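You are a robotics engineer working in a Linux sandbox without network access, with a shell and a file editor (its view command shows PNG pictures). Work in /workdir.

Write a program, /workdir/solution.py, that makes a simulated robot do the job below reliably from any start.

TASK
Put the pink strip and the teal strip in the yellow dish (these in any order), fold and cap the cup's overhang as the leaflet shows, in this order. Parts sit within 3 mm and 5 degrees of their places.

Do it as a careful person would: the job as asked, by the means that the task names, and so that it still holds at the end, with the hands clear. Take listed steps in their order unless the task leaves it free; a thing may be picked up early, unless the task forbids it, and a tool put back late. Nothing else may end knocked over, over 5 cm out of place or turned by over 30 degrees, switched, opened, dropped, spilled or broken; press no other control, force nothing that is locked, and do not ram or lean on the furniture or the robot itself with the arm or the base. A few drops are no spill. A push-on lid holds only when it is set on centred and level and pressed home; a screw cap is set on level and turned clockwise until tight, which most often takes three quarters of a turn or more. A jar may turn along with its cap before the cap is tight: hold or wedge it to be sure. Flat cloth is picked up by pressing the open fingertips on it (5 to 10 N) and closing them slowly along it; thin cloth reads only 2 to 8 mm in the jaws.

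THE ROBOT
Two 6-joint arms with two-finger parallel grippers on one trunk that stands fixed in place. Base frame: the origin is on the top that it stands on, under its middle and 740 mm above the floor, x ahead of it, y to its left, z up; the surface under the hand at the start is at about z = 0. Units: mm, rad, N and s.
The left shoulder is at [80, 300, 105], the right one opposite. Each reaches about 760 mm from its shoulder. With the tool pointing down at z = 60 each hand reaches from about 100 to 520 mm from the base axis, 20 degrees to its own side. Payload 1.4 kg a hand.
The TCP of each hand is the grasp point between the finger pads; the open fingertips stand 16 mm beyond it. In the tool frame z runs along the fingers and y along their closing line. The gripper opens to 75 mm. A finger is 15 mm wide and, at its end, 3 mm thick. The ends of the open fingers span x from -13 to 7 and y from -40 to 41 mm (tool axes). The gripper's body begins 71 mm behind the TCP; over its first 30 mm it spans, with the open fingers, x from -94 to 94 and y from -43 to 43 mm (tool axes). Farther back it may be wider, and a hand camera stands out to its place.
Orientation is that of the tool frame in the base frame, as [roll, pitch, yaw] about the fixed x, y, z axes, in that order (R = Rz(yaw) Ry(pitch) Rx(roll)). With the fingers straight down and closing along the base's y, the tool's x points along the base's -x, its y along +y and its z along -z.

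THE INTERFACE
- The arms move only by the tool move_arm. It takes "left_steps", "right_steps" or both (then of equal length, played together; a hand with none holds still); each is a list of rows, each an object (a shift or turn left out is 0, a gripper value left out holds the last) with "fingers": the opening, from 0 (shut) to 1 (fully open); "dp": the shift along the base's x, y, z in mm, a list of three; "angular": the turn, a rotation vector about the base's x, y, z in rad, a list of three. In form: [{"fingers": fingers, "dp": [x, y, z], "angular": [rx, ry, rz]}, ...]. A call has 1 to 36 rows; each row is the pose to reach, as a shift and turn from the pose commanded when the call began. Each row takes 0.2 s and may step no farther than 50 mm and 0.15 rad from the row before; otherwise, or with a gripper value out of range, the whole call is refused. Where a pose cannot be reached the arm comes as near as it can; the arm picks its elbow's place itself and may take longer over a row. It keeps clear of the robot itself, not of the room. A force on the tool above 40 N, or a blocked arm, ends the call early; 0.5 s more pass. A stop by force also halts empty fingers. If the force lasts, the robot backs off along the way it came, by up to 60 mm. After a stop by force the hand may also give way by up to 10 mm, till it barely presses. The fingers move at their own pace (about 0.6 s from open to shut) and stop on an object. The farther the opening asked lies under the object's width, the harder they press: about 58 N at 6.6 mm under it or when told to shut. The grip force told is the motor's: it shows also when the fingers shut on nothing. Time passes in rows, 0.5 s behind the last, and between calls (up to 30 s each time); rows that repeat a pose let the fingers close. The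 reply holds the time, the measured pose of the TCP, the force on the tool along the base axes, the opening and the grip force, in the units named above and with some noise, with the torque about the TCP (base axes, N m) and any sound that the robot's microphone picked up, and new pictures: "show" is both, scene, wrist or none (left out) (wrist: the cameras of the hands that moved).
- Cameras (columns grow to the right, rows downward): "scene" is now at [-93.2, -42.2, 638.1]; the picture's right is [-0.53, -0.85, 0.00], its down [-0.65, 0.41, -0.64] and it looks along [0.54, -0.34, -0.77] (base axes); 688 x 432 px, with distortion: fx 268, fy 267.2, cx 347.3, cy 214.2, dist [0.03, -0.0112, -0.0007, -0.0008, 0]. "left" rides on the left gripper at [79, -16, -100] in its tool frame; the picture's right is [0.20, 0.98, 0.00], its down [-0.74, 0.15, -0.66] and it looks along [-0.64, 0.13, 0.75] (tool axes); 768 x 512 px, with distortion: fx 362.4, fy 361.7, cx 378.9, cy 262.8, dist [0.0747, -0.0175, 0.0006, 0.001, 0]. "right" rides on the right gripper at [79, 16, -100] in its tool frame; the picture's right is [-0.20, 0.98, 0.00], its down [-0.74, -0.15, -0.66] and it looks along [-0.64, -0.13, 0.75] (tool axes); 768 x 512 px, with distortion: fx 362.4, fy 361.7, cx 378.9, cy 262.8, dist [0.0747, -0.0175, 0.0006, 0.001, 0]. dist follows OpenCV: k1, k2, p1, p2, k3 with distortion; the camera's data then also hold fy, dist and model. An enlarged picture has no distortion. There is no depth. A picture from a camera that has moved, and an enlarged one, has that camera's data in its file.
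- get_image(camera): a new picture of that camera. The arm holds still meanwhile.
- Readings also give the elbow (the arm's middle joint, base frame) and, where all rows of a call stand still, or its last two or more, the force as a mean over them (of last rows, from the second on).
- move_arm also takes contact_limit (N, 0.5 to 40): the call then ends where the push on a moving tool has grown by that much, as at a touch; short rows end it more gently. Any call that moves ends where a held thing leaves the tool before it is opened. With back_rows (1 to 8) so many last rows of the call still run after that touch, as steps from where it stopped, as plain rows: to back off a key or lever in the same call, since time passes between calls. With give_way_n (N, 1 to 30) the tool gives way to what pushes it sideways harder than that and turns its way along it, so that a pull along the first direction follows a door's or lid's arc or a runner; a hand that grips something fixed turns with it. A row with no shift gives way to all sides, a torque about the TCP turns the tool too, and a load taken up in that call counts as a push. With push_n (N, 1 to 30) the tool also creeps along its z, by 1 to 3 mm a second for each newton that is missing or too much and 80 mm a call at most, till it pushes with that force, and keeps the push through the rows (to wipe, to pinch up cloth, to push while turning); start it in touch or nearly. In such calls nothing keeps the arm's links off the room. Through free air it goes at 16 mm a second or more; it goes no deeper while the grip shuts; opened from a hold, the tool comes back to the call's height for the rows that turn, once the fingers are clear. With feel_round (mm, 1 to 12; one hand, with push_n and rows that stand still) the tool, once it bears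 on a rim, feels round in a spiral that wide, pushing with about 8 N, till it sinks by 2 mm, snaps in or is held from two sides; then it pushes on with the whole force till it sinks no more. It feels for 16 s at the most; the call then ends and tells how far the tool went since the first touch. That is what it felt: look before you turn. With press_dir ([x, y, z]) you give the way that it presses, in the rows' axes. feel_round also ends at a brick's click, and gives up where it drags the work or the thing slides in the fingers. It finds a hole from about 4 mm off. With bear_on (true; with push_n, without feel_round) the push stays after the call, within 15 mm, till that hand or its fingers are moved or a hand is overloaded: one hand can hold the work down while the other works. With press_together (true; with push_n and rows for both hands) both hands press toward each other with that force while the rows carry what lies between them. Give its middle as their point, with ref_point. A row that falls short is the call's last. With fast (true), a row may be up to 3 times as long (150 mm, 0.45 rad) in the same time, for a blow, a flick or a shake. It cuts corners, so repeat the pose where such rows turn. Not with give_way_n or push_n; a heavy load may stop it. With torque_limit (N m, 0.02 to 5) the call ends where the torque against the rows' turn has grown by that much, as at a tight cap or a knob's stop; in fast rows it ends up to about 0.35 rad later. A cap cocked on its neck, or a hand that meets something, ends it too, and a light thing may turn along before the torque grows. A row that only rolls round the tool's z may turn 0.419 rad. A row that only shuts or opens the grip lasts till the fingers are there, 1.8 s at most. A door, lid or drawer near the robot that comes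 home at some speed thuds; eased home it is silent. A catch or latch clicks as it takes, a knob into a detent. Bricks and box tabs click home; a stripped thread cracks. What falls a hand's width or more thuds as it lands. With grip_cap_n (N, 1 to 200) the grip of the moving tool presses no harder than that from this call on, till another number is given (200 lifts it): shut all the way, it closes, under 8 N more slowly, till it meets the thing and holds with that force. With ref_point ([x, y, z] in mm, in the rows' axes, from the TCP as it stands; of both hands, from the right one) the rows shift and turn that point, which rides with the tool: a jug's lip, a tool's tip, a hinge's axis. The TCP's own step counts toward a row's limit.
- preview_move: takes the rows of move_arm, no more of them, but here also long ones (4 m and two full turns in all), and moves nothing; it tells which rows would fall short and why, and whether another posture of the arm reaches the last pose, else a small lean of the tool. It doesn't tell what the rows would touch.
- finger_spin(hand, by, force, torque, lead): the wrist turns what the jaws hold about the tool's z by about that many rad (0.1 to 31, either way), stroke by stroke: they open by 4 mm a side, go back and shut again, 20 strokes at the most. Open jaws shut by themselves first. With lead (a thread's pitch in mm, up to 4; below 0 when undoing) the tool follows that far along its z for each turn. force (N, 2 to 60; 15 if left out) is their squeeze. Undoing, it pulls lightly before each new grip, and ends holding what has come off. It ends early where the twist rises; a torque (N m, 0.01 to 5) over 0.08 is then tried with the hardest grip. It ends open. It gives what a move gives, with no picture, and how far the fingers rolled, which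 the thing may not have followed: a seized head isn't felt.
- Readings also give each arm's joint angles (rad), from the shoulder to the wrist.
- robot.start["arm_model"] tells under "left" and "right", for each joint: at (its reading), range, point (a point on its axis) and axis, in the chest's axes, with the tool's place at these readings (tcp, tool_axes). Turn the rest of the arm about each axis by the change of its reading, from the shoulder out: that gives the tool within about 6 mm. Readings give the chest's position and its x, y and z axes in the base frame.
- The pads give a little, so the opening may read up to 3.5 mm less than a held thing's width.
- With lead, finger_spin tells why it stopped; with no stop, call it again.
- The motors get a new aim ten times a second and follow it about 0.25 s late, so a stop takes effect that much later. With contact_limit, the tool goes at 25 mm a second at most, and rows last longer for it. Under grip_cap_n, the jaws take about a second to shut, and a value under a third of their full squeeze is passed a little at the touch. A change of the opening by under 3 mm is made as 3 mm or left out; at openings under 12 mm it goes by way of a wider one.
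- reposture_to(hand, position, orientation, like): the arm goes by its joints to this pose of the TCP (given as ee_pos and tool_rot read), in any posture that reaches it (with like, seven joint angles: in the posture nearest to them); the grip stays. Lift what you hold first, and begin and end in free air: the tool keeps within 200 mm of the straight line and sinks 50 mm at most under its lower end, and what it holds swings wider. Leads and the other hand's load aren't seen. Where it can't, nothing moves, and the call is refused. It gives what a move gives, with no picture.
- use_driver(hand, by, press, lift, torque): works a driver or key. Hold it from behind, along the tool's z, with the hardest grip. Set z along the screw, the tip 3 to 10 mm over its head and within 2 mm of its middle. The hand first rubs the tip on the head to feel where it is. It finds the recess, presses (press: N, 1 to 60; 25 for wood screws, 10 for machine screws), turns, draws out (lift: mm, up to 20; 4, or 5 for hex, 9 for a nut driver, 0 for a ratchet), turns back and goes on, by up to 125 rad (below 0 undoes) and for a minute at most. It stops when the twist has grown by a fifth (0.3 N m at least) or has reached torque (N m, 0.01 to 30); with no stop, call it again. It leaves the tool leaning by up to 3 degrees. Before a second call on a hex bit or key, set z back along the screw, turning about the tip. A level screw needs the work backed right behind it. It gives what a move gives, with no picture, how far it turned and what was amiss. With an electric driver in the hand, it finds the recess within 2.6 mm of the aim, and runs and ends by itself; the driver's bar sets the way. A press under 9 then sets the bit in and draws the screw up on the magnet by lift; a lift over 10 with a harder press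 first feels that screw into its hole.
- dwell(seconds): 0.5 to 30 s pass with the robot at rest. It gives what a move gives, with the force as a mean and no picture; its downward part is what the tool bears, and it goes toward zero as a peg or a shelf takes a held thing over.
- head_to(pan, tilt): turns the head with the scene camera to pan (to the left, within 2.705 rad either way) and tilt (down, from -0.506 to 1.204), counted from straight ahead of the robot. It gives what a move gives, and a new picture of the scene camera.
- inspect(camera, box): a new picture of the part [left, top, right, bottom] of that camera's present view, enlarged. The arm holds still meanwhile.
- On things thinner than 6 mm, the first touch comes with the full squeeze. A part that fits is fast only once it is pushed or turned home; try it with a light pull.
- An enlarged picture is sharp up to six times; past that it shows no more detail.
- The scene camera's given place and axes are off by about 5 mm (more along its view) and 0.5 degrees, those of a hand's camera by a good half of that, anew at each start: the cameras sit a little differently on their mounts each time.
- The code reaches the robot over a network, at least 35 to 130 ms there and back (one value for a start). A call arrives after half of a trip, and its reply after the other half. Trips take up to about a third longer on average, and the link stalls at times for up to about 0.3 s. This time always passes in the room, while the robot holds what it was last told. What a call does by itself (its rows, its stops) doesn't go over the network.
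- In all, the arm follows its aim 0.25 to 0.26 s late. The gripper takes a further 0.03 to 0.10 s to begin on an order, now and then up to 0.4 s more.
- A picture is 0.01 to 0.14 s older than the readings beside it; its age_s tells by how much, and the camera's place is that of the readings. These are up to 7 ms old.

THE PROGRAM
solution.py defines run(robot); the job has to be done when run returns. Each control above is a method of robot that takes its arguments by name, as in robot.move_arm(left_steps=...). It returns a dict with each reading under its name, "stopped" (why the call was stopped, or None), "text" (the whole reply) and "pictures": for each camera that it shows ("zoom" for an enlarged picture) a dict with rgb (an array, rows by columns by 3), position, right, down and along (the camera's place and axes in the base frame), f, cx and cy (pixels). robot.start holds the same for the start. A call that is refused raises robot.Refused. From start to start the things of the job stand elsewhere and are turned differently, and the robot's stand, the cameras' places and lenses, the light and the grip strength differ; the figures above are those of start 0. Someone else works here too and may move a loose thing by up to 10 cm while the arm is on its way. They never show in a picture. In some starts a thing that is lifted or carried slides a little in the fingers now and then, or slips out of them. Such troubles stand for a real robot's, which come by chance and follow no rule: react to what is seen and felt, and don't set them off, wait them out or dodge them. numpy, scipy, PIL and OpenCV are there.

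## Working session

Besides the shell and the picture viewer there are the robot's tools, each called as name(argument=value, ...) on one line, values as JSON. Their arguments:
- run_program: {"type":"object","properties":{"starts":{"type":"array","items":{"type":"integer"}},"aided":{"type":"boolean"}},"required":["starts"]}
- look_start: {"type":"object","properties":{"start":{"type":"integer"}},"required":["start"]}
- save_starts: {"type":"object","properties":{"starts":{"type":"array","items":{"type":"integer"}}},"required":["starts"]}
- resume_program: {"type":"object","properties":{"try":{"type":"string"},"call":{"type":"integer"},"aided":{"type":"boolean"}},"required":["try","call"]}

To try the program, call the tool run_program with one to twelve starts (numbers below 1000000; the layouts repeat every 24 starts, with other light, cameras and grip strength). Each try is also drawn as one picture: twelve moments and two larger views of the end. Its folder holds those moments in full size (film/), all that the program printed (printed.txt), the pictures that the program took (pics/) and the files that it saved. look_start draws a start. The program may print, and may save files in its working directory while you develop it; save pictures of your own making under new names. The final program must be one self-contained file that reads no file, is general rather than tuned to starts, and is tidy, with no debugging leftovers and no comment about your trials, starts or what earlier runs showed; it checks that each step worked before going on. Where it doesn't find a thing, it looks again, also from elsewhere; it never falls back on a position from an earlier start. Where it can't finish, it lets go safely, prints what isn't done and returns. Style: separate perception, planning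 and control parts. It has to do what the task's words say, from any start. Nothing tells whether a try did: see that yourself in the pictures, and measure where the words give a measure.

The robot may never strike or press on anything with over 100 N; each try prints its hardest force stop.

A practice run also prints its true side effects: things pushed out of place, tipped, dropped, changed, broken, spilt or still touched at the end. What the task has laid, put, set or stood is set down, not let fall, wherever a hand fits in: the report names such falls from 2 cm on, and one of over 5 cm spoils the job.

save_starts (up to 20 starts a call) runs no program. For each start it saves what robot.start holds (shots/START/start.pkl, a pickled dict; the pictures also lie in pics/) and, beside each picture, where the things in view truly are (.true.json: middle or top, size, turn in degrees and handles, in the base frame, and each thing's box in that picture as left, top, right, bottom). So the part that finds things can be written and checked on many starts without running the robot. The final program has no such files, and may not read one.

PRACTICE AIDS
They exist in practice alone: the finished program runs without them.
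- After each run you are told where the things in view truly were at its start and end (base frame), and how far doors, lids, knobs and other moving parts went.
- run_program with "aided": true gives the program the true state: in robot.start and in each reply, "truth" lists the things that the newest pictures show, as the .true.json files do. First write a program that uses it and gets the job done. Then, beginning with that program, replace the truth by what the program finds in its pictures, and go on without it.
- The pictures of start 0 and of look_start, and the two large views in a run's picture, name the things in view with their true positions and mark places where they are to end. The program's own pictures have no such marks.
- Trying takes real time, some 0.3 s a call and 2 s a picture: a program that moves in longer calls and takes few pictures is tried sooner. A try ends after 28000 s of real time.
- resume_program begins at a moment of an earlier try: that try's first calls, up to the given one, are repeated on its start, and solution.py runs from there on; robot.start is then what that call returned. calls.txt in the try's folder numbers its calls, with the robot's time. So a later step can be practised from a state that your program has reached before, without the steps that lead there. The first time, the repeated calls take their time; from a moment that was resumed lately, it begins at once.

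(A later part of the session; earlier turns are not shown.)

```bash
cd /workdir && cat src/a_geom.py src/b_kin.py src/c_shapes.py
```

```text
"""Lay two strips in the dish, set the cup on its peg, fold its tabs and press its cap on.

The right arm does the job, guided by its hand camera. Units: mm, rad, N.
Parts: geometry, models, perception, planning, control, the job.
"""
import itertools

import cv2
import numpy as np
from scipy.ndimage import map_coordinates
from scipy.spatial.transform import Rotation

# ================================================================ geometry

UP = np.array([0.0, 0.0, 1.0])
DEG = np.pi / 180


def unit(v):
    v = np.asarray(v, float)
    return v / np.linalg.norm(v, axis=-1, keepdims=True)


def rot(vector):
    return Rotation.from_rotvec(vector).as_matrix()


def rotvec(matrix):
    return Rotation.from_matrix(matrix).as_rotvec()


def axis_turn(axis, angle):
    c, s = np.cos(angle), np.sin(angle)
    i, j = (axis + 1) % 3, (axis + 2) % 3
    matrix = np.eye(3)
    matrix[i, i], matrix[i, j], matrix[j, i], matrix[j, j] = c, -s, s, c
    return matrix


def turn_onto(a, b):
    """The least turn that takes direction a to direction b."""
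    axis = np.cross(unit(a), unit(b))
    size = np.linalg.norm(axis)
    return rot(axis / max(size, 1e-9) * np.arctan2(size, unit(a) @ unit(b)))


def heading(angle):
    return np.array([np.cos(angle), np.sin(angle), 0.0])


def degrees(first, last, step):
    return np.arange(first, last + step / 2, step) * DEG


class Pose:
    """A rigid frame: origin p and axes in the columns of R."""

    def __init__(self, p=(0, 0, 0), R=None):
        self.p = np.array(p, float)
        self.R = np.eye(3) if R is None else np.array(R, float)

    def __mul__(self, other):
        return Pose(self.p + self.R @ other.p, self.R @ other.R)

    def __call__(self, points):
        return np.asarray(points, float) @ self.R.T + self.p

    def inv(self):
        return Pose(-self.R.T @ self.p, self.R.T)

    def shifted(self, dp):
        return Pose(self.p + dp, self.R)

    def nudged(self, twist):
        """Shifted by twist[:3] and turned by twist[3:], both along its own axes."""
        return self * Pose(twist[:3], rot(twist[3:]))

    def towards(self, other, t):
        return Pose(self.p + t * (other.p - self.p), rot(t * rotvec(other.R @ self.R.T)) @ self.R)

    def gap(self, other):
        return np.linalg.norm(other.p - self.p), np.linalg.norm(rotvec(other.R @ self.R.T))


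def placing(local, point, R):
    """The pose with axes R that has its point local at the given point."""
    return Pose(np.asarray(point, float) - R @ local, R)


def tool_axes(azimuth, lean, roll=0.0):
    """Tool pointing down, leaned forward by lean towards azimuth, then rolled about its own z."""
    return axis_turn(2, azimuth) @ axis_turn(1, np.pi - lean) @ axis_turn(2, roll)


def ring(radius, z, count=36):
    angles = np.arange(count) * 2 * np.pi / count
    return np.c_[radius * np.cos(angles), radius * np.sin(angles), np.full(count, z)]


def corners(*spans):
    return np.array(list(itertools.product(*spans)), float)


class Solid:
    """A box, or a cylinder about z, between the corners low and high of a frame."""

    def __init__(self, pose, low, high, rounded=False):
        self.inverse = (pose * Pose(np.add(low, high) / 2)).inv()
        self.half = np.subtract(high, low) / 2
        self.rounded = rounded

    def distance(self, points):
        local = np.abs(self.inverse(points))
        over = local - self.half
        if self.rounded:
            over = np.c_[np.hypot(local[:, 0], local[:, 1]) - self.half[0], over[:, 2]]
        return np.linalg.norm(np.maximum(over, 0), axis=1) + np.minimum(over.max(axis=1), 0)


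def cylinder(pose, radius, bottom, top):
    return Solid(pose, (-radius, -radius, bottom), (radius, radius, top), rounded=True)


# ================================================================ models: the right arm

ARM_BASE = np.array([60.0, -300.0, 0.0])
SHOULDER = np.array([20.0, 0.0, 105.0])
UPPER_ARM = np.array([0.0, 0.0, 264.0])
FOREARM = np.array([-60.0, 0.0, 245.3])
WRIST = np.array([0.0, 0.0, 73.9])
HAND = np.array([44.0, 0.0, 166.4])
JOINT_LOW = np.array([-2.5, -1.5, 0.30, -1.50, 0.12, -2.02])
JOINT_HIGH = np.array([2.5, 2.0, 2.95, 1.52, 3.02, 2.02])
FULL_OPENING = 75.0
FINGERTIP = np.array([6.0, 0.0, 17.0])  # the corner that is lowest when the tool leans forward
# Sections of a finger from its tip back: z, least x, thickness.
FINGER_SECTIONS = np.array([[17.9, -6, 2.8], [-9, -29, 7.6], [-52, -74, 26], [-71, -94, 26]])
CAMERA_AT = np.array([78.2, 16.5, -100.0])


def link_frames(q):
    """Frames of upper arm, forearm, wrist and tool at the joint angles q."""
    swing = axis_turn(2, q[0])
    upper = Pose(ARM_BASE + swing @ SHOULDER, swing @ axis_turn(1, q[1]))
    fore = Pose(upper(UPPER_ARM), swing @ axis_turn(1, q[1] + q[2]))
    wrist = Pose(fore(FOREARM), swing @ axis_turn(1, q[1] + q[2] + q[3]))
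    axes = wrist.R @ axis_turn(0, q[4] - np.pi / 2) @ axis_turn(2, q[5])
    return upper, fore, wrist, Pose(wrist(WRIST) + axes @ HAND, axes)


def tool_at(q):
    return link_frames(q)[3]


def joint_axes(q):
    """A point on each joint's axis, and that axis."""
    upper, fore, wrist, tool = link_frames(q)
    centre = wrist(WRIST)
    return (np.array([ARM_BASE, upper.p, fore.p, wrist.p, centre, centre]),
            np.array([UP, upper.R[:, 1], fore.R[:, 1], wrist.R[:, 1], wrist.R[:, 0], tool.R[:, 2]]))


def joints_for(tool):
    """Joint angles (elbow up, limits aside) that give this tool pose; None if it is too far."""
    centre = tool.p - tool.R @ HAND - ARM_BASE
    q0 = np.arctan2(centre[1], centre[0])
    swing = axis_turn(2, q0)
    axes = swing.T @ tool.R
    pitch = np.arctan2(axes[0, 2], axes[2, 2]) % (2 * np.pi)
    q4 = np.pi / 2 - np.arcsin(np.clip(axes[1, 2], -1, 1))
    rest = (axis_turn(1, pitch) @ axis_turn(0, q4 - np.pi / 2)).T @ axes
    span = swing.T @ centre - SHOULDER - axis_turn(1, pitch) @ WRIST
    a, b = UPPER_ARM[2], np.linalg.norm(FOREARM)
    cosine = (span @ span - a * a - b * b) / (2 * a * b)
    if abs(cosine) > 1:
        return None
    bend = np.arccos(cosine)
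    q1 = np.arctan2(span[0], span[2]) - np.arctan2(b * np.sin(bend), a + b * cosine)
    q2 = bend - np.arctan2(FOREARM[0], FOREARM[2])
    return np.array([q0, q1, q2, pitch - q1 - q2, q4, np.arctan2(rest[1, 0], rest[0, 0])])


def bearing(point):
    """The azimuth of a point as seen from the arm's base."""
    return np.arctan2(point[1] - ARM_BASE[1], point[0] - ARM_BASE[0])


def hand_pieces(opening):
    """Convex pieces of the fingers and of the gripper's body, in the tool frame."""
    pieces = [corners((-94, 8), (-46, 46), (-101, -62))]
    for side in (-1, 1):
        sections = [np.array([[5.4, 0, z], [5.4, thick, z], [x, 0, z], [x, 2.8, z], [max(x, -44), thick, z]])
                    for z, x, thick in FINGER_SECTIONS]
        pieces += [(np.vstack(pair) + [0, 0.51 * opening, 0]) * [1, side, 1] for pair in zip(sections, sections[1:])]
    return pieces


def beads(start, end, radius, count):
    """Spheres (x, y, z, radius) along a line."""
    return np.c_[np.linspace(start, end, count), np.full(count, radius)]


def finger_spheres(opening):
    spheres = []
    for z in (16, 9, 1, -9, -22, -37, -52, -64):
        x, thick = (np.interp(-z, -FINGER_SECTIONS[:, 0], FINGER_SECTIONS[:, k]) for k in (1, 2))
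        for y in (-opening / 2, opening / 2):
            outer = y + np.copysign(thick - 1, y)
            spheres += [beads((5.5, y, z), (x + 1, y, z), 1, 2 + int(-x / 18)),
                        beads((5.5, outer, z), (max(x + 1, -44), outer, z), 1, 2 + int(-x / 30))]
    return np.vstack(spheres)


PALM_SPHERES = np.vstack([
    np.c_[corners((-86, -58, -30, -2), (-35, -12, 12, 35), (-72, -90)), np.full(32, 9)],
    beads((-44, 0, -120), (-44, 0, -166), 35, 3),
    beads((5, 3, -118), (60, 13, -104), 7, 4),
    beads(CAMERA_AT, CAMERA_AT, 16, 1)])
WRIST_SPHERES = np.vstack([beads((0, -10, 0), (0, 10, 0), 38, 2), beads((0, 0, 74), (-60, 0, 74), 36, 3)])
FOREARM_SPHERES = np.vstack([beads((0, -10, 0), (0, 10, 0), 45, 2), beads((-55, 0, 50), (-60, 0, 215), 32, 6)])


# ================================================================ models: the things

CUP_RADIUS, CUP_HALF = 27.0, 82.5  # the cup's z runs from its mouth to its foot
TAB_RADIUS, TAB_LENGTH = 25.0, 10.0
TAB_ANGLES = (22.5 + 45 * np.arange(8)) * DEG
PEG_TOP, FOOT_HEIGHT = 181.0, 195.5  # the cup's foot stands this high once it is on the peg
CAP_RADIUS, CAP_HEIGHT = 30.0, 12.0
DISH_HALF, DISH_FLOOR, DISH_RIM = np.array([100.0, 70.0]), 4.0, 30.0
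BOARD_TOP = 8.0
CUP_ON_REST = Pose((-5, 0, 50), [[0, 0, 1], [0, -1, 0], [1, 0, 0]])
STRIPS = ("pink", "teal")
STRIP_WIDTH, TAIL_LENGTH = 5.9, 17.0
# Where a strip's helix begins (at its tail) and ends on the cup: z and angle.
STRIP_RUNS = {"pink": ((-53.0, 0.15), (65.3, 0.723)), "teal": ((65.0, -0.729), (-58.5, -0.139))}


class Strip:
    """A strip's shape. Its frame stands where the tail's straight part begins: z along the tail, y through its face."""

    def __init__(self, begin, end):
        z, angle = np.linspace(begin, end, 7).T
        outward = np.c_[np.cos(angle), np.sin(angle), 0 * z]
        spine = outward * (CUP_RADIUS + 0.4) + np.outer(z, UP)
        along = unit(np.gradient(spine, axis=0, edge_order=2))
        across = unit(np.cross(along, outward))
        tail = unit(outward[0] - 0.22 * along[0])
        bend = spine[0] + 3.7 * outward[0] - 3.5 * along[0]
        self.on_cup = Pose(bend, np.array([across[0], np.cross(tail, across[0]), tail]).T)
        spine = np.vstack([bend + tail * TAIL_LENGTH, bend, spine])
        across = np.vstack([across[0], across[0], across]) * STRIP_WIDTH / 2
        own = self.on_cup.inv()
        self.spine = own(spine)
        edges = np.stack([own(spine - across), own(spine + across)], axis=1)
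        self.pieces = [np.vstack(pair) for pair in zip(edges, edges[1:])]


def rounded_rectangle(half, radius, z):
    arc = ring(radius, z, 24)[:7]
    quarter = arc + [half[0] - radius, half[1] - radius, 0]
    return np.vstack([quarter * [a, b, 1] for a in (1, -1) for b in (1, -1)])


def vee_half(x, side):
    return np.vstack([corners((x - 6, x + 6), (0, 30 * side), (8, 12)), corners((x - 6, x + 6), (21 * side, 30 * side), (33,))])


STRIP_SHAPES = {name: Strip(*run) for name, run in STRIP_RUNS.items()}
# Convex pieces whose joint outline is each thing's outline in a picture.
PIECES = {
    "rest": [corners((-109.8, 109.8), (-49.9, 49.9), (0, 7.9)), corners((-97, -87), (-22, 22), (8, 45))]
            + [vee_half(x, side) for x in (-50, 50) for side in (-1, 1)],
    "cup": [np.vstack([ring(CUP_RADIUS, -CUP_HALF, 48), ring(CUP_RADIUS, CUP_HALF, 48)])],
    "peg": [np.vstack([ring(18, 54.2), ring(22.1, 59.3), ring(22.1, 172.4), ring(16.2, PEG_TOP)])],
    "dish": [np.vstack([rounded_rectangle(DISH_HALF - inset, 13, z) for inset, z in ((2.5, 4.5), (0.2, 9.5), (0, 29.2))])],
    "cap": [np.vstack([ring(29.85, 0, 48), ring(29.85, 10.5, 48), ring(28.4, CAP_HEIGHT, 48)])],
    **{name: shape.pieces for name, shape in STRIP_SHAPES.items()}}
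# Spheres that cover a thing while it is carried.
LOAD_SPHERES = {
    "cup": beads((0, 0, -68), (0, 0, 76), 30, 7),
    "cap": np.c_[ring(25, 6, 12), np.full(12, 7)],
    **{name: np.c_[shape.spine, np.full(len(shape.spine), 3)] for name, shape in STRIP_SHAPES.items()}}


def solids_of(name, pose):
    """What the arm has to keep clear of, for a thing at this pose."""
    if name == "rest":
        return [Solid(pose, (-110, -50, 0), (110, 50, 8)), Solid(pose, (-97, -22, 0), (-87, 22, 45)),
                Solid(pose, (-56, -30, 0), (-44, 30, 33)), Solid(pose, (44, -30, 0), (56, 30, 33))]
    if name == "cup":
        return [cylinder(pose, CUP_RADIUS, -CUP_HALF, CUP_HALF + TAB_LENGTH)]
    if name == "peg":
        return [cylinder(pose, 82, 0, 18), cylinder(pose, 22, 0, PEG_TOP)]
    if name == "dish":
        x, y = DISH_HALF
        return [Solid(pose, low + (0,), high + (DISH_RIM,)) for low, high in (
            ((-x, -y), (8 - x, y)), ((x - 8, -y), (x, y)), ((-x, -y), (x, 8 - y)), ((-x, y - 8), (x, y)))]
    if name == "cap":
        return [cylinder(pose, CAP_RADIUS, 0, CAP_HEIGHT)]
    spine = STRIP_SHAPES[name].spine
    return [Solid(pose, (-3, -1, 0), (3, 1, TAIL_LENGTH)),
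            cylinder(pose * Pose(spine[2], turn_onto(UP, spine[-1] - spine[2])), 3, 0, 122)]
```

```bash
cd /workdir && cat src/d_vision.py src/e_belief.py
```

```text
# ================================================================ perception: pictures

# Hue from, hue to (degrees), least and most saturation, least brightness.
COLOURS = {"peg": (240, 292, 0.28, 1.0, 0.08), "dish": (43, 68, 0.36, 1.0, 0.15), "rest": (22, 41, 0.30, 0.64, 0.13),
           "cap": (26, 44, 0.65, 1.0, 0.10), "pink": (312, 348, 0.42, 1.0, 0.18), "teal": (158, 192, 0.55, 1.0, 0.10)}


class Picture:
    """A picture of the hand's camera, undistorted and white balanced."""

    def __init__(self, shot, white):
        self.K = np.array([[shot["f"], 0, shot["cx"]], [0, shot["fy"], shot["cy"]], [0, 0, 1]])
        dist = np.array(shot["dist"], float)
        self.rgb = cv2.undistort(shot["rgb"], self.K, dist).astype(np.float32) / white.astype(np.float32)
        covered = cv2.undistort(np.full(self.rgb.shape[:2], 255, np.uint8), self.K, dist) == 255
        self.frame = cv2.erode(covered.astype(np.uint8), np.ones((9, 9)), borderValue=0) > 0
        self.hsv = cv2.cvtColor(cv2.GaussianBlur(self.rgb, (0, 0), 0.8) / 255, cv2.COLOR_RGB2HSV)
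        self.masks = {}

    def mask(self, name):
        """The pixels that have this thing's colour."""
        if name not in self.masks:
            hue, saturation, value = self.hsv.transpose(2, 0, 1)
            h0, h1, s0, s1, v0 = COLOURS[name]
            self.masks[name] = (hue > h0) & (hue < h1) & (saturation > s0) & (saturation <= s1) & (value > v0)
        return self.masks[name]

    def pixels(self, points):
        """Where points of the camera's frame show."""
        return points[..., :2] / np.maximum(points[..., 2:], 10) * self.K[[0, 1], [0, 1]] + self.K[:2, 2]

    def rays(self, pixels):
        flat = (np.asarray(pixels, float) - self.K[:2, 2]) / self.K[[0, 1], [0, 1]]
        return np.concatenate([flat, np.ones_like(flat[..., :1])], axis=-1)

    def silhouette(self, pieces, margin=0, scale=1.0):
        """The pixels covered by convex pieces that are given in the camera's frame."""
        image = np.zeros([round(n * scale) for n in self.frame.shape], np.uint8)
        for piece in pieces:
            if piece[:, 2].max() > 10:
                hull = cv2.convexHull((self.pixels(piece) * scale * 8).astype(np.int32))
                cv2.fillConvexPoly(image, hull, 1, shift=3)
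                if margin:
                    cv2.polylines(image, [hull], True, 1, 2 * margin + 1, shift=3)
        return image > 0

    def holds(self, region, pixels):
        """Whether each of the pixels lies in a region of the picture."""
        index = np.round(pixels).astype(int)
        inside = ((index >= 0) & (index < region.shape[::-1])).all(axis=-1)
        index = np.where(inside[..., None], index, 0)
        return inside & region[index[..., 1], index[..., 0]]

    def colours_at(self, pixels):
        where = [pixels[..., 1], pixels[..., 0]]
        return np.stack([map_coordinates(self.rgb[..., k], where, order=1, mode="nearest") for k in range(3)], axis=-1)

    def outline(self, mask, region):
        """Points on a mask's border within a region, set on the colour edge to a part of a pixel."""
        contours = cv2.findContours(mask.astype(np.uint8), cv2.RETR_LIST, cv2.CHAIN_APPROX_NONE)[0]
        points = np.vstack([np.zeros((0, 2), int)] + [c[::3, 0] for c in contours if len(c) > 30])
        points = points[self.holds(region, points)]
        soft = cv2.GaussianBlur(mask.astype(np.float32), (0, 0), 1.5)
        slope = np.stack([cv2.Sobel(soft, -1, 1, 0), cv2.Sobel(soft, -1, 0, 1)], axis=-1)[points[:, 1], points[:, 0]]
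        outward = -slope / (np.linalg.norm(slope, axis=1, keepdims=True) + 1e-6)
        steps = np.arange(-2.5, 3.51, 0.25)
        colours = self.colours_at(points[:, None] + steps[:, None] * outward[:, None])
        colours -= colours[:, :2].mean(axis=1, keepdims=True)
        change = colours[:, -2:].mean(axis=1, keepdims=True)
        outside = (colours * change).sum(axis=2) / ((change ** 2).sum(axis=2) + 1e-6)
        return points + (steps[-1] + 0.125 - np.clip(outside, 0, 1).sum(axis=1) * 0.25)[:, None] * outward


def nearest_on_outline(picture, pieces, points):
    """For each image point: its signed distance from the joint outline of convex pieces (given in the
    camera's frame), and the outward normal and the point in space of the outline there."""
    rows = np.arange(len(points))
    distance, normal, source = np.full(len(points), np.inf), np.zeros((len(points), 2)), np.zeros((len(points), 3))
    for piece in pieces:
        pixels = picture.pixels(piece)
        order = cv2.convexHull(pixels.astype(np.float32), returnPoints=False)[:, 0]
        following = np.roll(order, -1)
        edge = pixels[following] - pixels[order]
        length = np.linalg.norm(edge, axis=1) + 1e-9
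        normals = np.c_[edge[:, 1], -edge[:, 0]] / length[:, None]
        offset = points[:, None] - pixels[order]
        t = np.clip((offset * edge).sum(axis=2) / length ** 2, 0, 1)
        away = offset - t[..., None] * edge
        k = (away ** 2).sum(axis=2).argmin(axis=1)
        away, t = away[rows, k], t[rows, k]
        size = np.linalg.norm(away, axis=1) + 1e-9
        sign = np.where(((offset * normals).sum(axis=2) <= 0).all(axis=1), -1.0, 1.0)
        a, b = piece[order[k]], piece[following[k]]
        t = t * a[:, 2] / (t * a[:, 2] + (1 - t) * b[:, 2])
        better = sign * size < distance
        distance[better] = (sign * size)[better]
        normal[better] = (away * (sign / size)[:, None])[better]
        source[better] = (a + t[:, None] * (b - a))[better]
    return distance, normal, source


# ================================================================ perception: what is where

# A joint lies off its motor's reading by a fixed offset, by its sag, and by a play that changes as it moves.
OFFSET_SPREAD = np.array([0, 1.3, 1.2, 1.5, 1.3, 2.5]) * DEG
SAG = np.array([0, 0.55, 0.3, 0.9, 0, 0]) * DEG
PLAY_SPREAD = np.array([0.37, 0.22, 0.45, 0.35, 0.5, 0.4]) * DEG
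MOUNT_SPREAD = np.r_[2.2, 2.2, 3.8, np.full(3, 0.35 * DEG)]


def spread(shift, turn):
    """Standard deviations along and about a frame's axes, from mm and degrees."""
    return np.r_[np.broadcast_to(shift, 3), np.broadcast_to(turn, 3) * DEG]


def levers(q):
    """How much of the arm's weight hangs on each joint, roughly from 0 to 1."""
    upper, fore, wrist, tool = link_frames(q)
    out = [(point - upper.p) @ heading(q[0]) for point in (fore.p, wrist.p, tool((-44, 0, -110)))]
    return np.array([0, (out[1] + out[2]) / 1000, (out[1] + out[2] - 2 * out[0]) / 600, (out[2] - out[1]) / 130, 0, 0])


class World:
    """A Kalman filter over the arm's joint errors and the poses of its camera and of the things.

    Each frame hangs on a parent (None for the table, or "tool"); its error is a twist along its own axes.
    """

    SLOTS = ("offsets", "play", "camera", "rest", "cup", "pink", "teal", "peg", "dish", "cap")

    def __init__(self, mount):
        self.offsets, self.play = np.zeros(6), np.zeros(6)
        self.frames = {}
        self.cup_print = None
        self.cov = np.diag(np.r_[OFFSET_SPREAD, PLAY_SPREAD, np.zeros(6 * len(self.SLOTS) - 12)] ** 2)
        self.motors, self.reading, self.opening = None, None, FULL_OPENING
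        self.place("camera", "tool", mount, MOUNT_SPREAD)

    def copy(self):
        other = object.__new__(World)
        other.__dict__.update(self.__dict__, frames=dict(self.frames), cov=self.cov.copy())
        return other

    def slot(self, name):
        first = 6 * self.SLOTS.index(name)
        return slice(first, first + 6)

    def things(self):
        return [name for name in self.frames if name != "camera"]

    def chain(self, name):
        """A frame and all that it hangs on."""
        return [] if name is None else ["tool"] if name == "tool" else [name] + self.chain(self.frames[name][0])

    def riders(self, name):
        """The things that hang on a frame."""
        return [other for other in self.things() if name in self.chain(other)[1:]]

    def place(self, name, parent, pose, deviations):
        self.frames[name] = parent, pose
        self.cov[self.slot(name)] = self.cov[:, self.slot(name)] = 0
        self.loosen(name, deviations)

    def rehang(self, name, parent, deviations):
        self.place(name, parent, self.pose(parent).inv() * self.pose(name), deviations)

    def loosen(self, name, deviations):
        self.cov[self.slot(name), self.slot(name)] += np.diag(np.square(deviations))

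    def forget(self, name):
        for other in self.riders(name) + [name]:
            self.frames.pop(other, None)

    def follow(self, motors, reading, opening):
        """Take in new readings. The farther the joints moved, the less is known of their play."""
        if self.motors is not None:
            kept, play = np.exp(-np.linalg.norm(motors - self.motors) / 0.8), self.slot("play")
            self.play = self.play * kept
            self.cov[play] *= kept
            self.cov[:, play] *= kept
            self.loosen("play", PLAY_SPREAD * np.sqrt(1 - kept ** 2))
        self.motors, self.reading, self.opening = motors, reading, opening

    def error(self, q):
        return self.offsets + self.play + SAG * levers(q)

    def joints(self):
        return self.motors + self.error(self.motors)

    def pose(self, name):
        if name is None:
            return Pose()
        if name == "tool":
            return tool_at(self.joints()) * tool_at(self.motors).inv() * self.reading
        parent, pose = self.frames[name]
        return self.pose(parent) * pose

    def seen_from_camera(self, name):
        """The pieces of a thing, or of the hand, in the camera's frame."""
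        pose = self.pose("camera").inv() * self.pose(name)
        return [pose(piece) for piece in (hand_pieces(self.opening) if name == "tool" else PIECES[name])]

    def corrected(self, change):
        other = self.copy()
        other.offsets, other.play = self.offsets + change[:6], self.play + change[6:12]
        other.frames = {name: (parent, pose.nudged(change[self.slot(name)])) for name, (parent, pose) in self.frames.items()}
        return other

    def slopes(self, name, points, directions):
        """How far points of a thing move along directions, as the camera sees it, with each error."""
        slopes = np.zeros((len(points), len(self.cov)))
        for sign, frames in ((1, self.chain(name)), (-1, self.chain("camera"))):
            for frame in frames:
                if frame == "tool":
                    moves = np.array([(directions * np.cross(axis, points - point)).sum(axis=1)
                                      for point, axis in zip(*joint_axes(self.joints()))]).T
                    slopes[:, :12] += sign * np.c_[moves, moves]
                else:
                    pose = self.pose(frame)
                    slopes[:, self.slot(frame)] += sign * np.c_[directions @ pose.R, np.cross(points - pose.p, directions) @ pose.R]
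        return slopes

    def pixel_slopes(self, picture, name, points, across):
        """How far points of a thing (in the camera's frame) move along directions in the picture with each error."""
        depth = np.maximum(points[:, 2:], 10)
        sideways = across * picture.K[[0, 1], [0, 1]] / depth
        directions = np.c_[sideways, -(sideways * points[:, :2] / depth).sum(axis=1)]
        camera = self.pose("camera")
        return self.slopes(name, camera(points), directions @ camera.R.T)

    def outline_misfit(self, picture, name, pixels):
        """How far pixels lie outside a thing's outline, and how each error changes that."""
        distance, normal, source = nearest_on_outline(picture, self.seen_from_camera(name), pixels)
        return distance, -self.pixel_slopes(picture, name, source, normal)

    def mark_misfit(self, picture, name, marks, pixels):
        """How far marks on a thing show from the given pixels, and how each error changes that."""
        points = (self.pose("camera").inv() * self.pose(name))(marks)
        across = np.tile(np.eye(2), (len(points), 1))
        return (picture.pixels(points) - pixels).ravel(), self.pixel_slopes(picture, name, points.repeat(2, axis=0), across)

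    def doubt(self, slopes):
        """The standard deviation of quantities with these slopes."""
        return np.sqrt(np.maximum(((slopes @ self.cov) * slopes).sum(axis=1), 0))

    def fitted(self, misfit, widest, noise, count, start=None):
        """The belief that makes misfit(belief) small, stray measurements aside, beginning at the belief start.

        As neighbouring measurements err alike, all of them together weigh no more than count do.
        """
        size = len(self.cov)
        world, change = (self, np.zeros(size)) if start in (None, self) else (start, start.change)
        first_gate = np.clip(2.5 * self.doubt(misfit(world)[1]) + 3, 4, widest)
        for progress in (0, 0, 0.2, 0.4, 0.6, 0.8, 1, 1):
            distance, slopes = misfit(world)
            gate = first_gate ** (1 - progress) * (3.3 * noise) ** progress
            weight = np.maximum(1 - (distance / gate) ** 2, 0) ** 2
            weight *= min(1, count / max(weight.sum(), 1)) / (0.8 * noise + 0.06 * gate) ** 2
            cov = np.linalg.solve(np.eye(size) + self.cov @ (slopes.T * weight) @ slopes, self.cov)
            change = cov @ (slopes.T * weight) @ (slopes @ change - distance)
            world = self.corrected(change)
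        world.cov, world.change = (cov + cov.T) / 2, change
        return world
```

```bash
cd /workdir && cat src/f_find.py
```

```text
# ================================================================ perception: finding and following things

TABLE_LOW, TABLE_HIGH = np.array([120.0, -390.0]), np.array([900.0, 20.0])  # where things are looked for
STANDS_AT = {"peg": 0.0, "rest": 0.0, "dish": BOARD_TOP, "cap": BOARD_TOP}
FIRST_SPREAD = {"peg": spread((60, 60, 0.1), 0.05), "rest": spread((60, 60, 0.1), (0.05, 0.05, 20)),
                "dish": spread((60, 60, 0.2), (0.1, 0.1, 20)), "cap": spread((60, 60, 2.5), (8, 8, 0))}
PRINT_SHAPE, PRINT_STEP, PATCH = (320, 170), 0.5, 28  # the cup's print is kept as a map with 0.5 mm a cell


def white_of(shot, camera):
    """The camera's colour cast, from the grey table top."""
    picture = Picture(shot, np.ones(3))
    spots = corners(np.arange(150, 650, 8), np.arange(-360, -100, 8), (0,))
    pixels = picture.pixels(camera.inv()(spots))
    colours = picture.colours_at(pixels[picture.holds(picture.frame, pixels)])
    colours = colours[(colours.min(axis=1) > 60) & (colours.min(axis=1) > 0.7 * colours.max(axis=1))]
    return np.median(colours / colours.mean(axis=1, keepdims=True), axis=0) if len(colours) > 50 else np.ones(3)


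def grown(mask, radius):
    return cv2.dilate(mask.astype(np.uint8), cv2.getStructuringElement(cv2.MORPH_ELLIPSE, (2 * radius + 1,) * 2)) > 0


def open_view(world, picture, name):
    """The pixels in which nothing known stands in front of a thing."""
    def depth(thing):
        return np.linalg.norm(np.vstack(world.seen_from_camera(thing)).mean(axis=0))

    region = picture.frame & ~picture.silhouette(world.seen_from_camera("tool"), 8)
    for other in world.things():
        if other not in world.chain(name) and (name in world.chain(other) or depth(other) < depth(name)):
            region &= ~picture.silhouette(world.seen_from_camera(other), 2 if other in STRIPS else 4)
    return region


def agreement(world, picture, name):
    """How much of a thing's expected outline is in view, and how much of that borders its colour."""
    shape = picture.silhouette(world.seen_from_camera(name))
    rim = grown(shape, 1) & ~shape
    shown = rim & open_view(world, picture, name)
    mask = picture.mask(name)
    border = grown(mask, 3) & grown(~mask, 2)
    whole = cv2.arcLength(cv2.convexHull(picture.pixels(np.vstack(world.seen_from_camera(name))).astype(np.float32)), True)
    return shown.sum() / max(whole, rim.sum(), 1), (shown & border).sum() / max(shown.sum(), 1)


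def fitted_outlines(world, picture, outlines, widest, noise=0.75, start=None):
    """The belief that brings things' outlines onto the given pixels."""
    outlines = {name: pixels[::1 + len(pixels) // 300] for name, pixels in outlines.items() if len(pixels) > 3}

    def misfit(belief):
        return [np.concatenate(part) for part in zip(*(belief.outline_misfit(picture, *item) for item in outlines.items()))]

    return world.fitted(misfit, widest, noise, 25 * len(outlines), start) if outlines else world


def followed(world, picture, names, widest=40):
    """The belief after fitting things to the outlines of their colours, near where they are expected."""
    fit = world
    for reach in (widest, 8):
        near = {name: open_view(fit, picture, name) & picture.silhouette(fit.seen_from_camera(name), reach) for name in names}
        fit = fitted_outlines(world, picture, {name: picture.outline(picture.mask(name), near[name]) for name in names}, reach, start=fit)
    return fit


def with_fingertips(world, picture):
    """The belief after finding the dark fingertips, which tell how the camera sits on the hand."""
    view = world.pose("camera").inv() * world.pose("tool")
    tips = [view(corners((-22, 14), (y - 12, y + 12), (-2, 24))) for y in (-world.opening / 2, world.opening / 2)]
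    region, value = picture.silhouette(tips), picture.hsv[..., 2]
    dark = value < np.sqrt(np.prod(np.percentile(value[region], (10, 75))))
    return fitted_outlines(world, picture, {"tool": picture.outline(dark, region)}, 20, 0.5)


def on_level(picture, camera, pixels, height):
    """Where pixels' rays meet a level plane."""
    rays = picture.rays(pixels) @ camera.R.T
    return camera.p + rays * (height - camera.p[2]) / np.minimum(rays[..., 2:], -1e-3)


def patches(mask):
    """The largest connected patches of a mask."""
    _, labels, stats, _ = cv2.connectedComponentsWithStats(mask.astype(np.uint8))
    areas = stats[1:, cv2.CC_STAT_AREA]
    return [labels == k + 1 for k in np.argsort(-areas)[:5] if areas[k] > 25]


def rest_by_strips(world, picture):
    """Where the rest stands, going by the strips on its cup: the teal one lies left of the pink one."""
    strips = [on_level(picture, world.pose("camera"), np.argwhere(patch)[:, ::-1], 75)[:, :2]
              for name in STRIPS for patch in patches(picture.mask(name))[:1]]
    if len(strips) < 2:
        return []
    pink, teal = (strip.mean(axis=0) for strip in strips)
    x, y = np.linalg.eigh(sum(np.cov(strip.T) for strip in strips))[1][:, 1]
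    side = np.sign((teal - pink) @ [-y, x])
    return [Pose([*(pink + teal) / 2, 0], axis_turn(2, np.arctan2(side * y, side * x) - 0.04))]


def searched(world, picture, name):
    """Poses at which a thing's shape covers a patch of its colour, the best first."""
    camera, riders = world.pose("camera"), world.riders(name)
    others = [other for other in world.things() if other not in (name, *riders, "rest", "dish")]
    hidden = picture.silhouette(sum((world.seen_from_camera(other) for other in others + ["tool"]), []), 4)
    region = (picture.frame & ~hidden)[::2, ::2]
    mask = picture.mask(name)[::2, ::2] & region
    turns = name in ("rest", "dish")

    def pose_of(x, y, yaw):
        return Pose((x, y, STANDS_AT[name]), axis_turn(2, yaw))

    def overlap(place, patch):
        view = camera.inv() * pose_of(*place)
        shape = picture.silhouette([view(piece) for piece in PIECES[name]], scale=0.5) & region
        wanted = patch | mask & shape
        if name == "rest" and "cup" in riders:
            shape &= ~picture.silhouette([(view * CUP_ON_REST)(PIECES["cup"][0])], scale=0.5)
        return (shape & wanted).sum() / max((shape | wanted).sum(), 1)

    def climb(place, patch):
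        best = overlap(place, patch)
        for size in (24, 12, 6, 3):
            moves = np.diag([size, size, size / 100])[:3 if turns else 2]
            for _ in range(8):
                score, step = max(((overlap(place + move, patch), move) for move in (*moves, *-moves)), key=lambda pair: pair[0])
                if score <= best:
                    break
                best, place = score, place + step
        return best, pose_of(*place[:2], (place[2] + np.pi / 2) % np.pi - np.pi / 2)

    found = []
    for patch in patches(mask):
        height = STANDS_AT[name] + np.vstack(PIECES[name])[:, 2].mean()
        spot = on_level(picture, camera, 2 * np.argwhere(patch).mean(axis=0)[::-1], height)
        if on_table(spot) and unit(camera.p - spot)[2] > 0.2:
            found += [climb(np.r_[spot[:2], yaw], patch) for yaw in (degrees(-60, 60, 40) if turns else [0.0])]
    return [pose for score, pose in sorted(found, key=lambda pair: -pair[0]) if score > 0.55]


def on_table(point):
    return np.all(point[:2] > TABLE_LOW) and np.all(point[:2] < TABLE_HIGH)


def found_anew(world, picture, name):
    """The belief after finding a thing anywhere in the picture; None if it does not show."""
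    if name == "rest" and name not in world.frames:
        poses = rest_by_strips(world, picture)
    else:
        poses = searched(world, picture, name)[:4]
        if name == "rest" and set(STRIPS) <= set(world.riders(name)):
            poses = rest_by_strips(world, picture) + poses
    for pose in poses:
        fit = world.copy()
        fit.place(name, None, pose, FIRST_SPREAD[name])
        if name == "rest" and name not in world.frames:
            fit.place("cup", "rest", CUP_ON_REST, spread((0.3, 0.3, 1.5), (0.2, 0.2, 3)))
            for strip in STRIPS:
                fit.place(strip, "cup", STRIP_SHAPES[strip].on_cup, spread(0.5, 0.7))
        family = [strip for strip in STRIPS if name == "rest" and strip in fit.riders(name)] + [name]
        fit = followed(fit, picture, family, 30 if len(family) > 1 else 14)
        checks = [agreement(fit, picture, member) for member in family]
        least_shown = 0.22 if name == "rest" else 0.55
        if on_table(fit.pose(name).p) and all(shown > least_shown and share > 0.72 for shown, share in checks):
            return fit
    return None


def cup_surface(rows, columns):
    """Points on the cup's side, from their places in its unrolled print."""
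    angle = (np.asarray(columns) - PRINT_SHAPE[1] / 2) * PRINT_STEP / CUP_RADIUS
    return np.stack([CUP_RADIUS * np.cos(angle), CUP_RADIUS * np.sin(angle), (rows - PRINT_SHAPE[0] / 2) * PRINT_STEP], axis=-1)


def unrolled(world, picture):
    """The pattern on the cup's side, laid flat, and where the picture shows it well."""
    view, surface = world.pose("camera").inv() * world.pose("cup"), cup_surface(*np.indices(PRINT_SHAPE))
    points = view(surface)
    facing = -(unit(points) * ((surface * [1, 1, 0]) @ view.R.T)).sum(axis=-1) / CUP_RADIUS
    pixels = picture.pixels(points)
    shown = (facing > 0.3) & (points[..., 2] < 450 * facing) & picture.holds(open_view(world, picture, "cup"), pixels)
    weight = shown[..., None] * np.ones(3, np.float32)
    shades = cv2.GaussianBlur(np.log(picture.colours_at(pixels) + 12), (0, 0), 1)
    ground = cv2.GaussianBlur(shades * weight, (0, 0), 7) / (cv2.GaussianBlur(weight, (0, 0), 7) + 1e-4)
    return np.clip(shades - ground, -0.4, 0.3) * weight, shown


def peak_of(scores):
    """Where a row of scores is highest, to a part of a step."""
    k = int(np.clip(np.argmax(scores), 1, len(scores) - 2))
    a, b, c = scores[k - 1:k + 2]
    return k + np.clip((c - a) / max(4 * b - 2 * a - 2 * c, 1e-9), -1, 1)


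def print_marks(world, picture, reach):
    """Marks of the cup's remembered print, the pixels at which they show, and how many were in view."""
    (pattern, known), (current, shown) = world.cup_print, unrolled(world, picture)
    current = np.pad(current, ((reach, reach), (reach, reach), (0, 0)))
    places, shifts, tried = [], [], 0
    for row, column in itertools.product(range(0, PRINT_SHAPE[0] - PATCH, 16), range(0, PRINT_SHAPE[1] - PATCH, 14)):
        patch = np.s_[row:row + PATCH, column:column + PATCH]
        if known[patch].mean() > 0.75 and shown[patch].mean() > 0.9 and pattern[patch].std() > 0.06:
            tried += 1
            window = current[row:row + PATCH + 2 * reach, column:column + PATCH + 2 * reach]
            scores = cv2.matchTemplate(window, pattern[patch], cv2.TM_CCOEFF_NORMED)
            if scores.max() > 0.6:
                places.append(np.array([row, column]) + (PATCH - 1) / 2)
                shifts.append([peak_of(scores.max(axis=1)) - reach, peak_of(scores.max(axis=0)) - reach])
    places, shifts = np.reshape(places, (-1, 2)), np.reshape(shifts, (-1, 2))
    view = world.pose("camera").inv() * world.pose("cup")
    return cup_surface(*places.T), picture.pixels(view(cup_surface(*(places + shifts).T))), tried


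def cup_sides(world, picture):
    """Points on the cup's two straight edges, found within a few pixels of where they are expected."""
    view, region = world.pose("camera").inv() * world.pose("cup"), open_view(world, picture, "cup")
    eye, steps, found = view.inv().p, np.arange(-4.5, 4.6, 0.5), []
    for side, z in itertools.product((-1, 1), np.arange(-78, 70, 13)):
        angle = np.arctan2(eye[1], eye[0]) + side * np.arccos(CUP_RADIUS / max(np.hypot(*eye[:2]), CUP_RADIUS))
        line = picture.pixels(view(CUP_RADIUS * heading(angle) + np.outer(z + np.arange(0, 13, 0.5), UP)))
        if picture.holds(region, line).all():
            across = unit(line[-1] - line[0])[::-1] * [1, -1]
            colours = picture.colours_at(line[:, None] + steps[:, None] * across)
            strength = np.linalg.norm(np.median(colours[:, 3:] - colours[:, :-3], axis=0), axis=1)
            if strength.max() > 7 and 0 < strength.argmax() < len(strength) - 1:
                found.append(line.mean(axis=0) + (steps[0] + 0.5 * (peak_of(strength) + 1.5)) * across)
    return np.reshape(found, (-1, 2))


def with_cup(world, picture):
    """The belief after fitting the cup to its print and its sides, how many marks were in view and how many agree."""
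    tried = agreeing = 0
    if world.cup_print is not None:
        fit = world
        for reach in (36, 16, 5):
            marks, pixels, tried = print_marks(fit, picture, reach)
            if len(marks) < 5:
                return world, tried, 0
            fit = world.fitted(lambda belief: belief.mark_misfit(picture, "cup", marks, pixels), 90, 1.2, 25, fit)
        agreeing = (np.abs(fit.mark_misfit(picture, "cup", marks, pixels)[0]).reshape(-1, 2).max(axis=1) < 2.5).sum()
        if agreeing < max(5, 0.3 * tried):
            return world, tried, 0
        world = fit
    return fitted_outlines(world, picture, {"cup": cup_sides(world, picture)}, 5, 0.6), tried, agreeing


def remember_print(world, picture):
    """Add what the picture shows of the cup's print to what is known of it."""
    pattern, shown = unrolled(world, picture)
    if world.cup_print is not None:
        old, known = world.cup_print
        pattern, shown = np.where(known[..., None], old, pattern), shown | known
    if shown.mean() > 0.15:
        world.cup_print = pattern, shown


def observed(world, picture):
    """The belief after a picture, the things that it showed, and those that were not where expected."""
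    seen, missed = set(), set()
    for name in ("peg", "dish", "rest", "cap", *STRIPS):
        if name in world.frames:
            if agreement(world, picture, name)[0] < 0.15:
                continue
            fit = followed(world, picture, [name])
            shown, share = agreement(fit, picture, name)
            if share > 0.65:
                world = fit
                seen.add(name)
            elif shown > (0.22 if name == "rest" else 0.4):
                missed.add(name)
        if name in STANDS_AT and (name in missed or name not in world.frames):
            fit = found_anew(world, picture, name)
            if fit is not None:
                world = fit
                seen.add(name)
                missed.discard(name)
    if "cup" in world.frames:
        world, tried, agreeing = with_cup(world, picture)
        if agreeing:
            seen.add("cup")
        elif tried > 12:
            missed.add("cup")
        if agreeing or world.cup_print is None and seen >= {"rest", *STRIPS}:
            remember_print(world, picture)
    return world, seen, missed
```

```bash
cd /workdir && cat src/g_plan.py src/h_control.py
```

```text
# ================================================================ planning: reach, clearance, routes

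SIGHT = unit([-0.42, -0.07, 0.9])  # in the tool frame, from the camera to the free part of its picture
HEIGHTS = {"peg": 195.0, "rest": 105.0, "dish": 45.0}
FREE = 1000.0  # an allowance for what the fingers are meant to touch


def strain(q):
    """Grows as joints come near their stops, and as the elbow straightens."""
    slack = np.minimum(q - JOINT_LOW, JOINT_HIGH - q) / [0.2, 0.2, 0.4, 0.15, 0.2, 0.25]
    return (np.maximum(1 - slack, 0) ** 2).sum()


class Space:
    """Where the arm can go, for one belief about the world and one opening of the fingers."""

    def __init__(self, world, opening):
        self.world = world
        self.fingers = finger_spheres(opening)
        held, tool = world.riders("tool"), world.pose("tool").inv()
        for name in held:
            spheres = LOAD_SPHERES[name]
            self.fingers = np.vstack([self.fingers, np.c_[(tool * world.pose(name))(spheres[:, :3]), spheres[:, 3]]])
        poses = {name: world.pose(name) for name in world.things() if name not in held}
        self.solids = [(name, solid) for name, pose in poses.items() for solid in solids_of(name, pose)]
        self.solids += [("table", Solid(Pose(), (-2000, -2000, -500), (2000, 2000, 0))),
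                        ("trunk", cylinder(Pose(), 90, 0, 800))]
        if "dish" in poses:
            self.solids.append(("board", cylinder(Pose(poses["dish"].p * [1, 1, 0]), 205, 0, BOARD_TOP)))
        # The arm keeps to its own side of the table, and above all that it has not found yet.
        left = max([pose.p[1] + 60 for pose in poses.values()] + [-10])
        self.solids.append(("left", Solid(Pose((0, left, 0), axis_turn(0, -0.3)), (-2000, 0, -500), (2000, 900, 2000))))
        unseen = max([height for name, height in HEIGHTS.items() if name not in poses] + [0])
        if unseen:
            self.solids.append(("unseen", Solid(Pose(), (140, -2000, 0), (2000, 2000, unseen))))

    def joints(self, tool):
        """The joint angles for this tool pose, or None where the motors cannot take them."""
        q = joints_for(tool)
        if q is not None:
            motors = q - self.world.error(q)
            if np.all(motors >= JOINT_LOW) and np.all(motors <= JOINT_HIGH):
                return q
        return None

    def clearance(self, q, allow=()):
        """The least gap round the arm. For the fingers and their load, allow adds to the gaps to some things."""
        upper, fore, wrist, tool = link_frames(q)
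        groups = ((fore, FOREARM_SPHERES), (wrist, WRIST_SPHERES), (tool, PALM_SPHERES), (tool, self.fingers))
        points = np.vstack([frame(spheres[:, :3]) for frame, spheres in groups])
        radii = np.concatenate([spheres[:, 3] for _, spheres in groups])
        hand, fingers = len(FOREARM_SPHERES) + len(WRIST_SPHERES), len(points) - len(self.fingers)
        own = (cylinder(Pose(ARM_BASE), 55, 0, 145), cylinder(upper, 42, 0, UPPER_ARM[2]))
        least = [(solid.distance(points[hand:]) - radii[hand:]).min() for solid in own]
        for name, solid in self.solids:
            gaps = solid.distance(points) - radii
            gaps[fingers:] += dict(allow).get(name, 0)
            least.append(gaps.min())
        return min(least)

    def feasible(self, options, margin, allow=()):
        """Of options (cost, tool poses, anything else), those that are in reach and clear, the cheapest first."""
        reached = []
        for option in options:
            joints = list(itertools.takewhile(lambda q: q is not None, map(self.joints, option[1])))
            if len(joints) == len(option[1]):
                cost = option[0] + max(strain(q - self.world.error(q)) for q in joints)
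                reached.append((cost + 0.05 * np.linalg.norm(joints[0] - self.world.joints()), joints, option))
        for _, joints, option in sorted(reached, key=lambda entry: entry[0]):
            if all(self.clearance(q, allow) > margin for q in joints):
                yield option

    def route(self, goal, margin=22.0):
        """Joint angles that lead from here to the goal with clearance; None if no way is found."""
        start = self.world.joints()
        ends = [(tool_at(q).p, self.clearance(q) - 1) for q in (start, goal)]

        def free(a, b):
            shift, turn = tool_at(a).gap(tool_at(b))
            count = 2 + int(shift / 15 + turn / 0.1)
            for t in (np.arange(1, count + 1) * 0.618) % 1:
                q = a + t * (b - a)
                needed = min([margin] + [gap + 0.25 * np.linalg.norm(tool_at(q).p - p) for p, gap in ends])
                if self.clearance(q) < needed:
                    return False
            return True

        if free(start, goal):
            return [start, goal]
        random, routes = np.random.default_rng(0), []
        for scale in np.linspace(0.1, 0.8, 1500):
            shares = np.sort(random.random(random.integers(1, 3)))
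            detour = scale * (random.normal(size=6) * [0.5, 0.5, 0.5, 0.8, 0.5, 0.5] + [0, -0.6, 0, 0, 0, 0])
            vias = [start + share * (goal - start) + detour for share in shares]
            if all(self.joints(tool_at(q)) is not None for q in vias):
                routes.append([start, *vias, goal])
        weights = np.array([2, 2, 1.5, 1, 1, 0.5])
        routes.sort(key=lambda route: np.linalg.norm(np.diff(route, axis=0) * weights, axis=1).sum())
        return next((route for route in routes if all(free(a, b) for a, b in zip(route, route[1:]))), None)

    def viewpoints(self, target, distance):
        """Tool poses from which the camera looks down on a point, the best first."""
        here, options = self.world.joints(), []
        for turn, lean, roll in itertools.product(degrees(-60, 60, 30), degrees(-15, 60, 15), degrees(-100, 100, 25)):
            axes = tool_axes(bearing(target) + turn, lean, roll)
            slant = np.arccos(-(axes @ SIGHT)[2])
            for share in (1, 0.8, 1.25) if slant < 65 * DEG else ():
                pose = placing(CAMERA_AT + share * distance * SIGHT, target, axes)
                options.append((slant + 2 * abs(share - 1) + 0.1 * abs(roll - here[5]), [pose]))
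        for _, (pose,) in self.feasible(options, 25):
            line = np.linspace(pose(CAMERA_AT), target, 24)[:-6]
            if all(solid.distance(line).min() > 20 for name, solid in self.solids if name in ("peg", "cup")):
                yield pose


# ================================================================ planning: grasps and placements

STRIP_OPENING = 22.0


def backed(pose, distance):
    """A tool pose drawn back along its fingers."""
    return pose * Pose((0, 0, -distance))


def strip_places(world, hold):
    """Options to lay a strip, held at the pose hold in the tool frame, low into the dish."""
    dish, spine = world.pose("dish"), hold[1](STRIP_SHAPES[hold[0]].spine)
    along, centre = unit(spine[-1] - spine[2]), spine[2:].mean(axis=0)
    level = turn_onto(along, (1, 0, 0))
    for yaw, pitch, roll in itertools.product(degrees(0, 345, 15), degrees(-7, 7, 7), degrees(0, 345, 15)):
        axes = axis_turn(2, yaw) @ axis_turn(1, pitch) @ axis_turn(0, roll) @ level
        points = (spine - centre) @ axes.T
        low, high = 14 - DISH_HALF - points[:, :2].min(axis=0), DISH_HALF - 14 - points[:, :2].max(axis=0)
        if axes[2, 2] < -0.45 and np.all(low <= high):
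            height = DISH_FLOOR + 6 - min(points[:, 2].min(), ((FINGERTIP - centre) @ axes.T)[2])
            for x, y in ((0.5, 0.5), (0.15, 0.25), (0.15, 0.75), (0.85, 0.25), (0.85, 0.75)) if height < DISH_FLOOR + 17 else ():
                local = placing(centre, [*(low + [x, y] * (high - low)), height], axes)
                tool = dish * local
                yield height / 40 + abs(x - 0.5) + 3 / (3 + (high - low).min()), [tool.shifted(45 * UP), tool], local


def strip_holds(space, name):
    """Grasps of a strip's tail, in the strip's frame, that lie square on its faces."""
    strip, options = space.world.pose(name), []
    for flip, swing, tip in itertools.product((0, np.pi), degrees(-70, 70, 5), degrees(-4, 4, 4)):
        grasp = placing(np.array([-1.0, 0, 9]), (0, 0, 11.5), axis_turn(0, tip) @ axis_turn(1, np.pi + swing) @ axis_turn(2, flip))
        tool = strip * grasp
        options.append((0.5 * swing ** 2 + 8 * abs(tip), [backed(tool, 35), tool, tool.shifted(30 * UP)], grasp))
    return (grasp for _, _, grasp in space.feasible(options, 8, {name: FREE, "cup": 6}))


def cup_over_peg(world, hold, turn, height):
    """The tool's pose when the cup, held at the pose hold, stands in line with the peg, its mouth at this height."""
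    peg = world.pose("peg").p
    facing = hold.R.T @ UP
    spin = bearing(peg) + turn - np.arctan2(facing[1], facing[0])
    return Pose(peg + (height + CUP_HALF) * UP, axis_turn(2, spin)) * hold.inv()


def cup_places(world, hold):
    heights = (PEG_TOP + 25, PEG_TOP - 50, FOOT_HEIGHT - 2 * CUP_HALF - 8)
    return [(abs(turn), [cup_over_peg(world, hold, turn, height) for height in heights], turn) for turn in degrees(-40, 40, 10)]


def cup_holds(space):
    """Grasps round the cup, in its frame, with which it can also be set on the peg."""
    cup, options = space.world.pose("cup"), []
    top = cup.R.T @ UP
    for lean, round_, z in itertools.product(degrees(0, 25, 5), degrees(-20, 20, 5), (22, 28, 16)):
        axes = axis_turn(2, np.arctan2(top[1], top[0]) + round_) @ axis_turn(1, -np.pi / 2 - lean) @ axis_turn(2, np.pi)
        grasp = Pose((0, 0, z), axes)
        tool = cup * grasp
        options.append((abs(lean - 15 * DEG) + 2 * abs(round_) + abs(z - 22) / 50, [backed(tool, 55), tool], grasp))
    for _, _, grasp in space.feasible(options, 8, {"cup": FREE, "rest": 5}):
        if any(space.feasible(cup_places(space.world, grasp.inv()), 8)):
            yield grasp


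# ================================================================ control

class GiveUp(Exception):
    """The job cannot go on."""


def reading_of(reply):
    return Pose(reply["right_ee_pos"], Rotation.from_euler("xyz", reply["right_tool_rot"]).as_matrix())


class Arm:
    """The right arm and its camera. Poses given to it are true poses, as far as the world is known."""

    def __init__(self, robot):
        self.robot = robot
        shot = robot.start["pictures"]["right"]
        self.aim = reading_of(robot.start)  # the pose last commanded
        self.lead = Pose()  # from the reading to the command, in free air
        axes = Rotation.from_matrix(np.array([shot["right"], shot["down"], shot["along"]]).T).as_matrix()
        self.world = World(self.aim.inv() * Pose(shot["position"], axes))
        self.clicks = 0
        self.take(robot.start)

    def take(self, reply):
        self.reply = reply
        self.clicks += reply["text"].count("click")
        motors = np.array(reply["right_joint angles"])[[0, 1, 3, 4, 5, 6]]
        self.world.follow(motors, reading_of(reply), reply["right_gripper_width"])

    @property
    def tool(self):
        return self.world.pose("tool")

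    def command_for(self, q):
        pose = tool_at(q - self.world.error(q))
        return Pose(pose.p + self.lead.p, self.lead.R @ pose.R)

    def play(self, commands, opening=None, step=30.0, **options):
        """Run through commanded poses. False if the arm was stopped on the way."""
        poses = [self.aim]
        for command in commands:
            begin = poses[-1]
            shift, turn = begin.gap(command)
            ends = [joints_for(pose) for pose in (begin, command)]
            swing = 0 if any(q is None for q in ends) else np.abs(ends[1] - ends[0]).max()
            count = 1 + int(max(shift / step, turn / 0.12, swing / 0.13))
            poses += [begin.towards(command, (k + 1) / count) for k in range(count)]
        for first in range(1, len(poses), 36):
            part = poses[first:first + 36]
            rows = [{"dp": (pose.p - self.aim.p).tolist(), "angular": rotvec(pose.R @ self.aim.R.T).tolist()} for pose in part]
            if opening is not None:
                rows[0]["fingers"] = opening / FULL_OPENING
            self.take(self.robot.move_arm(right_steps=rows, **options))
            if self.reply["stopped"] or "out of reach" in self.reply["text"]:
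                self.aim, self.lead = self.world.reading, Pose()
                return False
            self.aim = part[-1]
        return True

    def note_lead(self):
        reading = self.world.reading
        self.lead = Pose(self.aim.p - reading.p, self.aim.R @ reading.R.T)

    def slide(self, poses, opening=None, step=12.0, **options):
        """Go straight from pose to pose."""
        joints = [joints_for(pose) for pose in poses]
        return all(q is not None for q in joints) and self.play([self.command_for(q) for q in joints], opening, step, **options)

    def settle(self, pose, within=0.8):
        """Close in on a pose in free air, as the soft joints come to rest beside their command."""
        for _ in range(3):
            self.note_lead()
            shift, turn = self.tool.gap(pose)
            if shift < within and turn < 0.012 * within or not self.slide([pose]):
                break
        return self.tool.gap(pose)[0] < 4 * within

    def travel(self, pose, space, opening=None):
        """Go to a pose on a clear route."""
        goal = space.joints(pose)
        route = None if goal is None else space.route(goal)
        if route is None:
            return False
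        commands = []
        for a, b in zip(route, route[1:]):
            shift, turn = tool_at(a).gap(tool_at(b))
            count = 1 + int(max(shift / 22, turn / 0.09, np.abs(b - a).max() / 0.08))
            shares = np.arange(1, count + 3) / (count + 2)
            eased = (shares + np.sin(shares * np.pi / 2) ** 2) / 2
            commands += [self.command_for(a + t * (b - a)) for t in eased]
        arrived = self.play(commands + commands[-1:], opening, step=45)
        if arrived:
            self.note_lead()
        return arrived

    def grip(self, opening, **options):
        """Set the fingers and tell the gap that they come to."""
        self.play([self.aim] * 4, opening, **options)
        return self.world.opening

    def shoot(self):
        return self.robot.get_image(camera="right")["pictures"]["right"]
```

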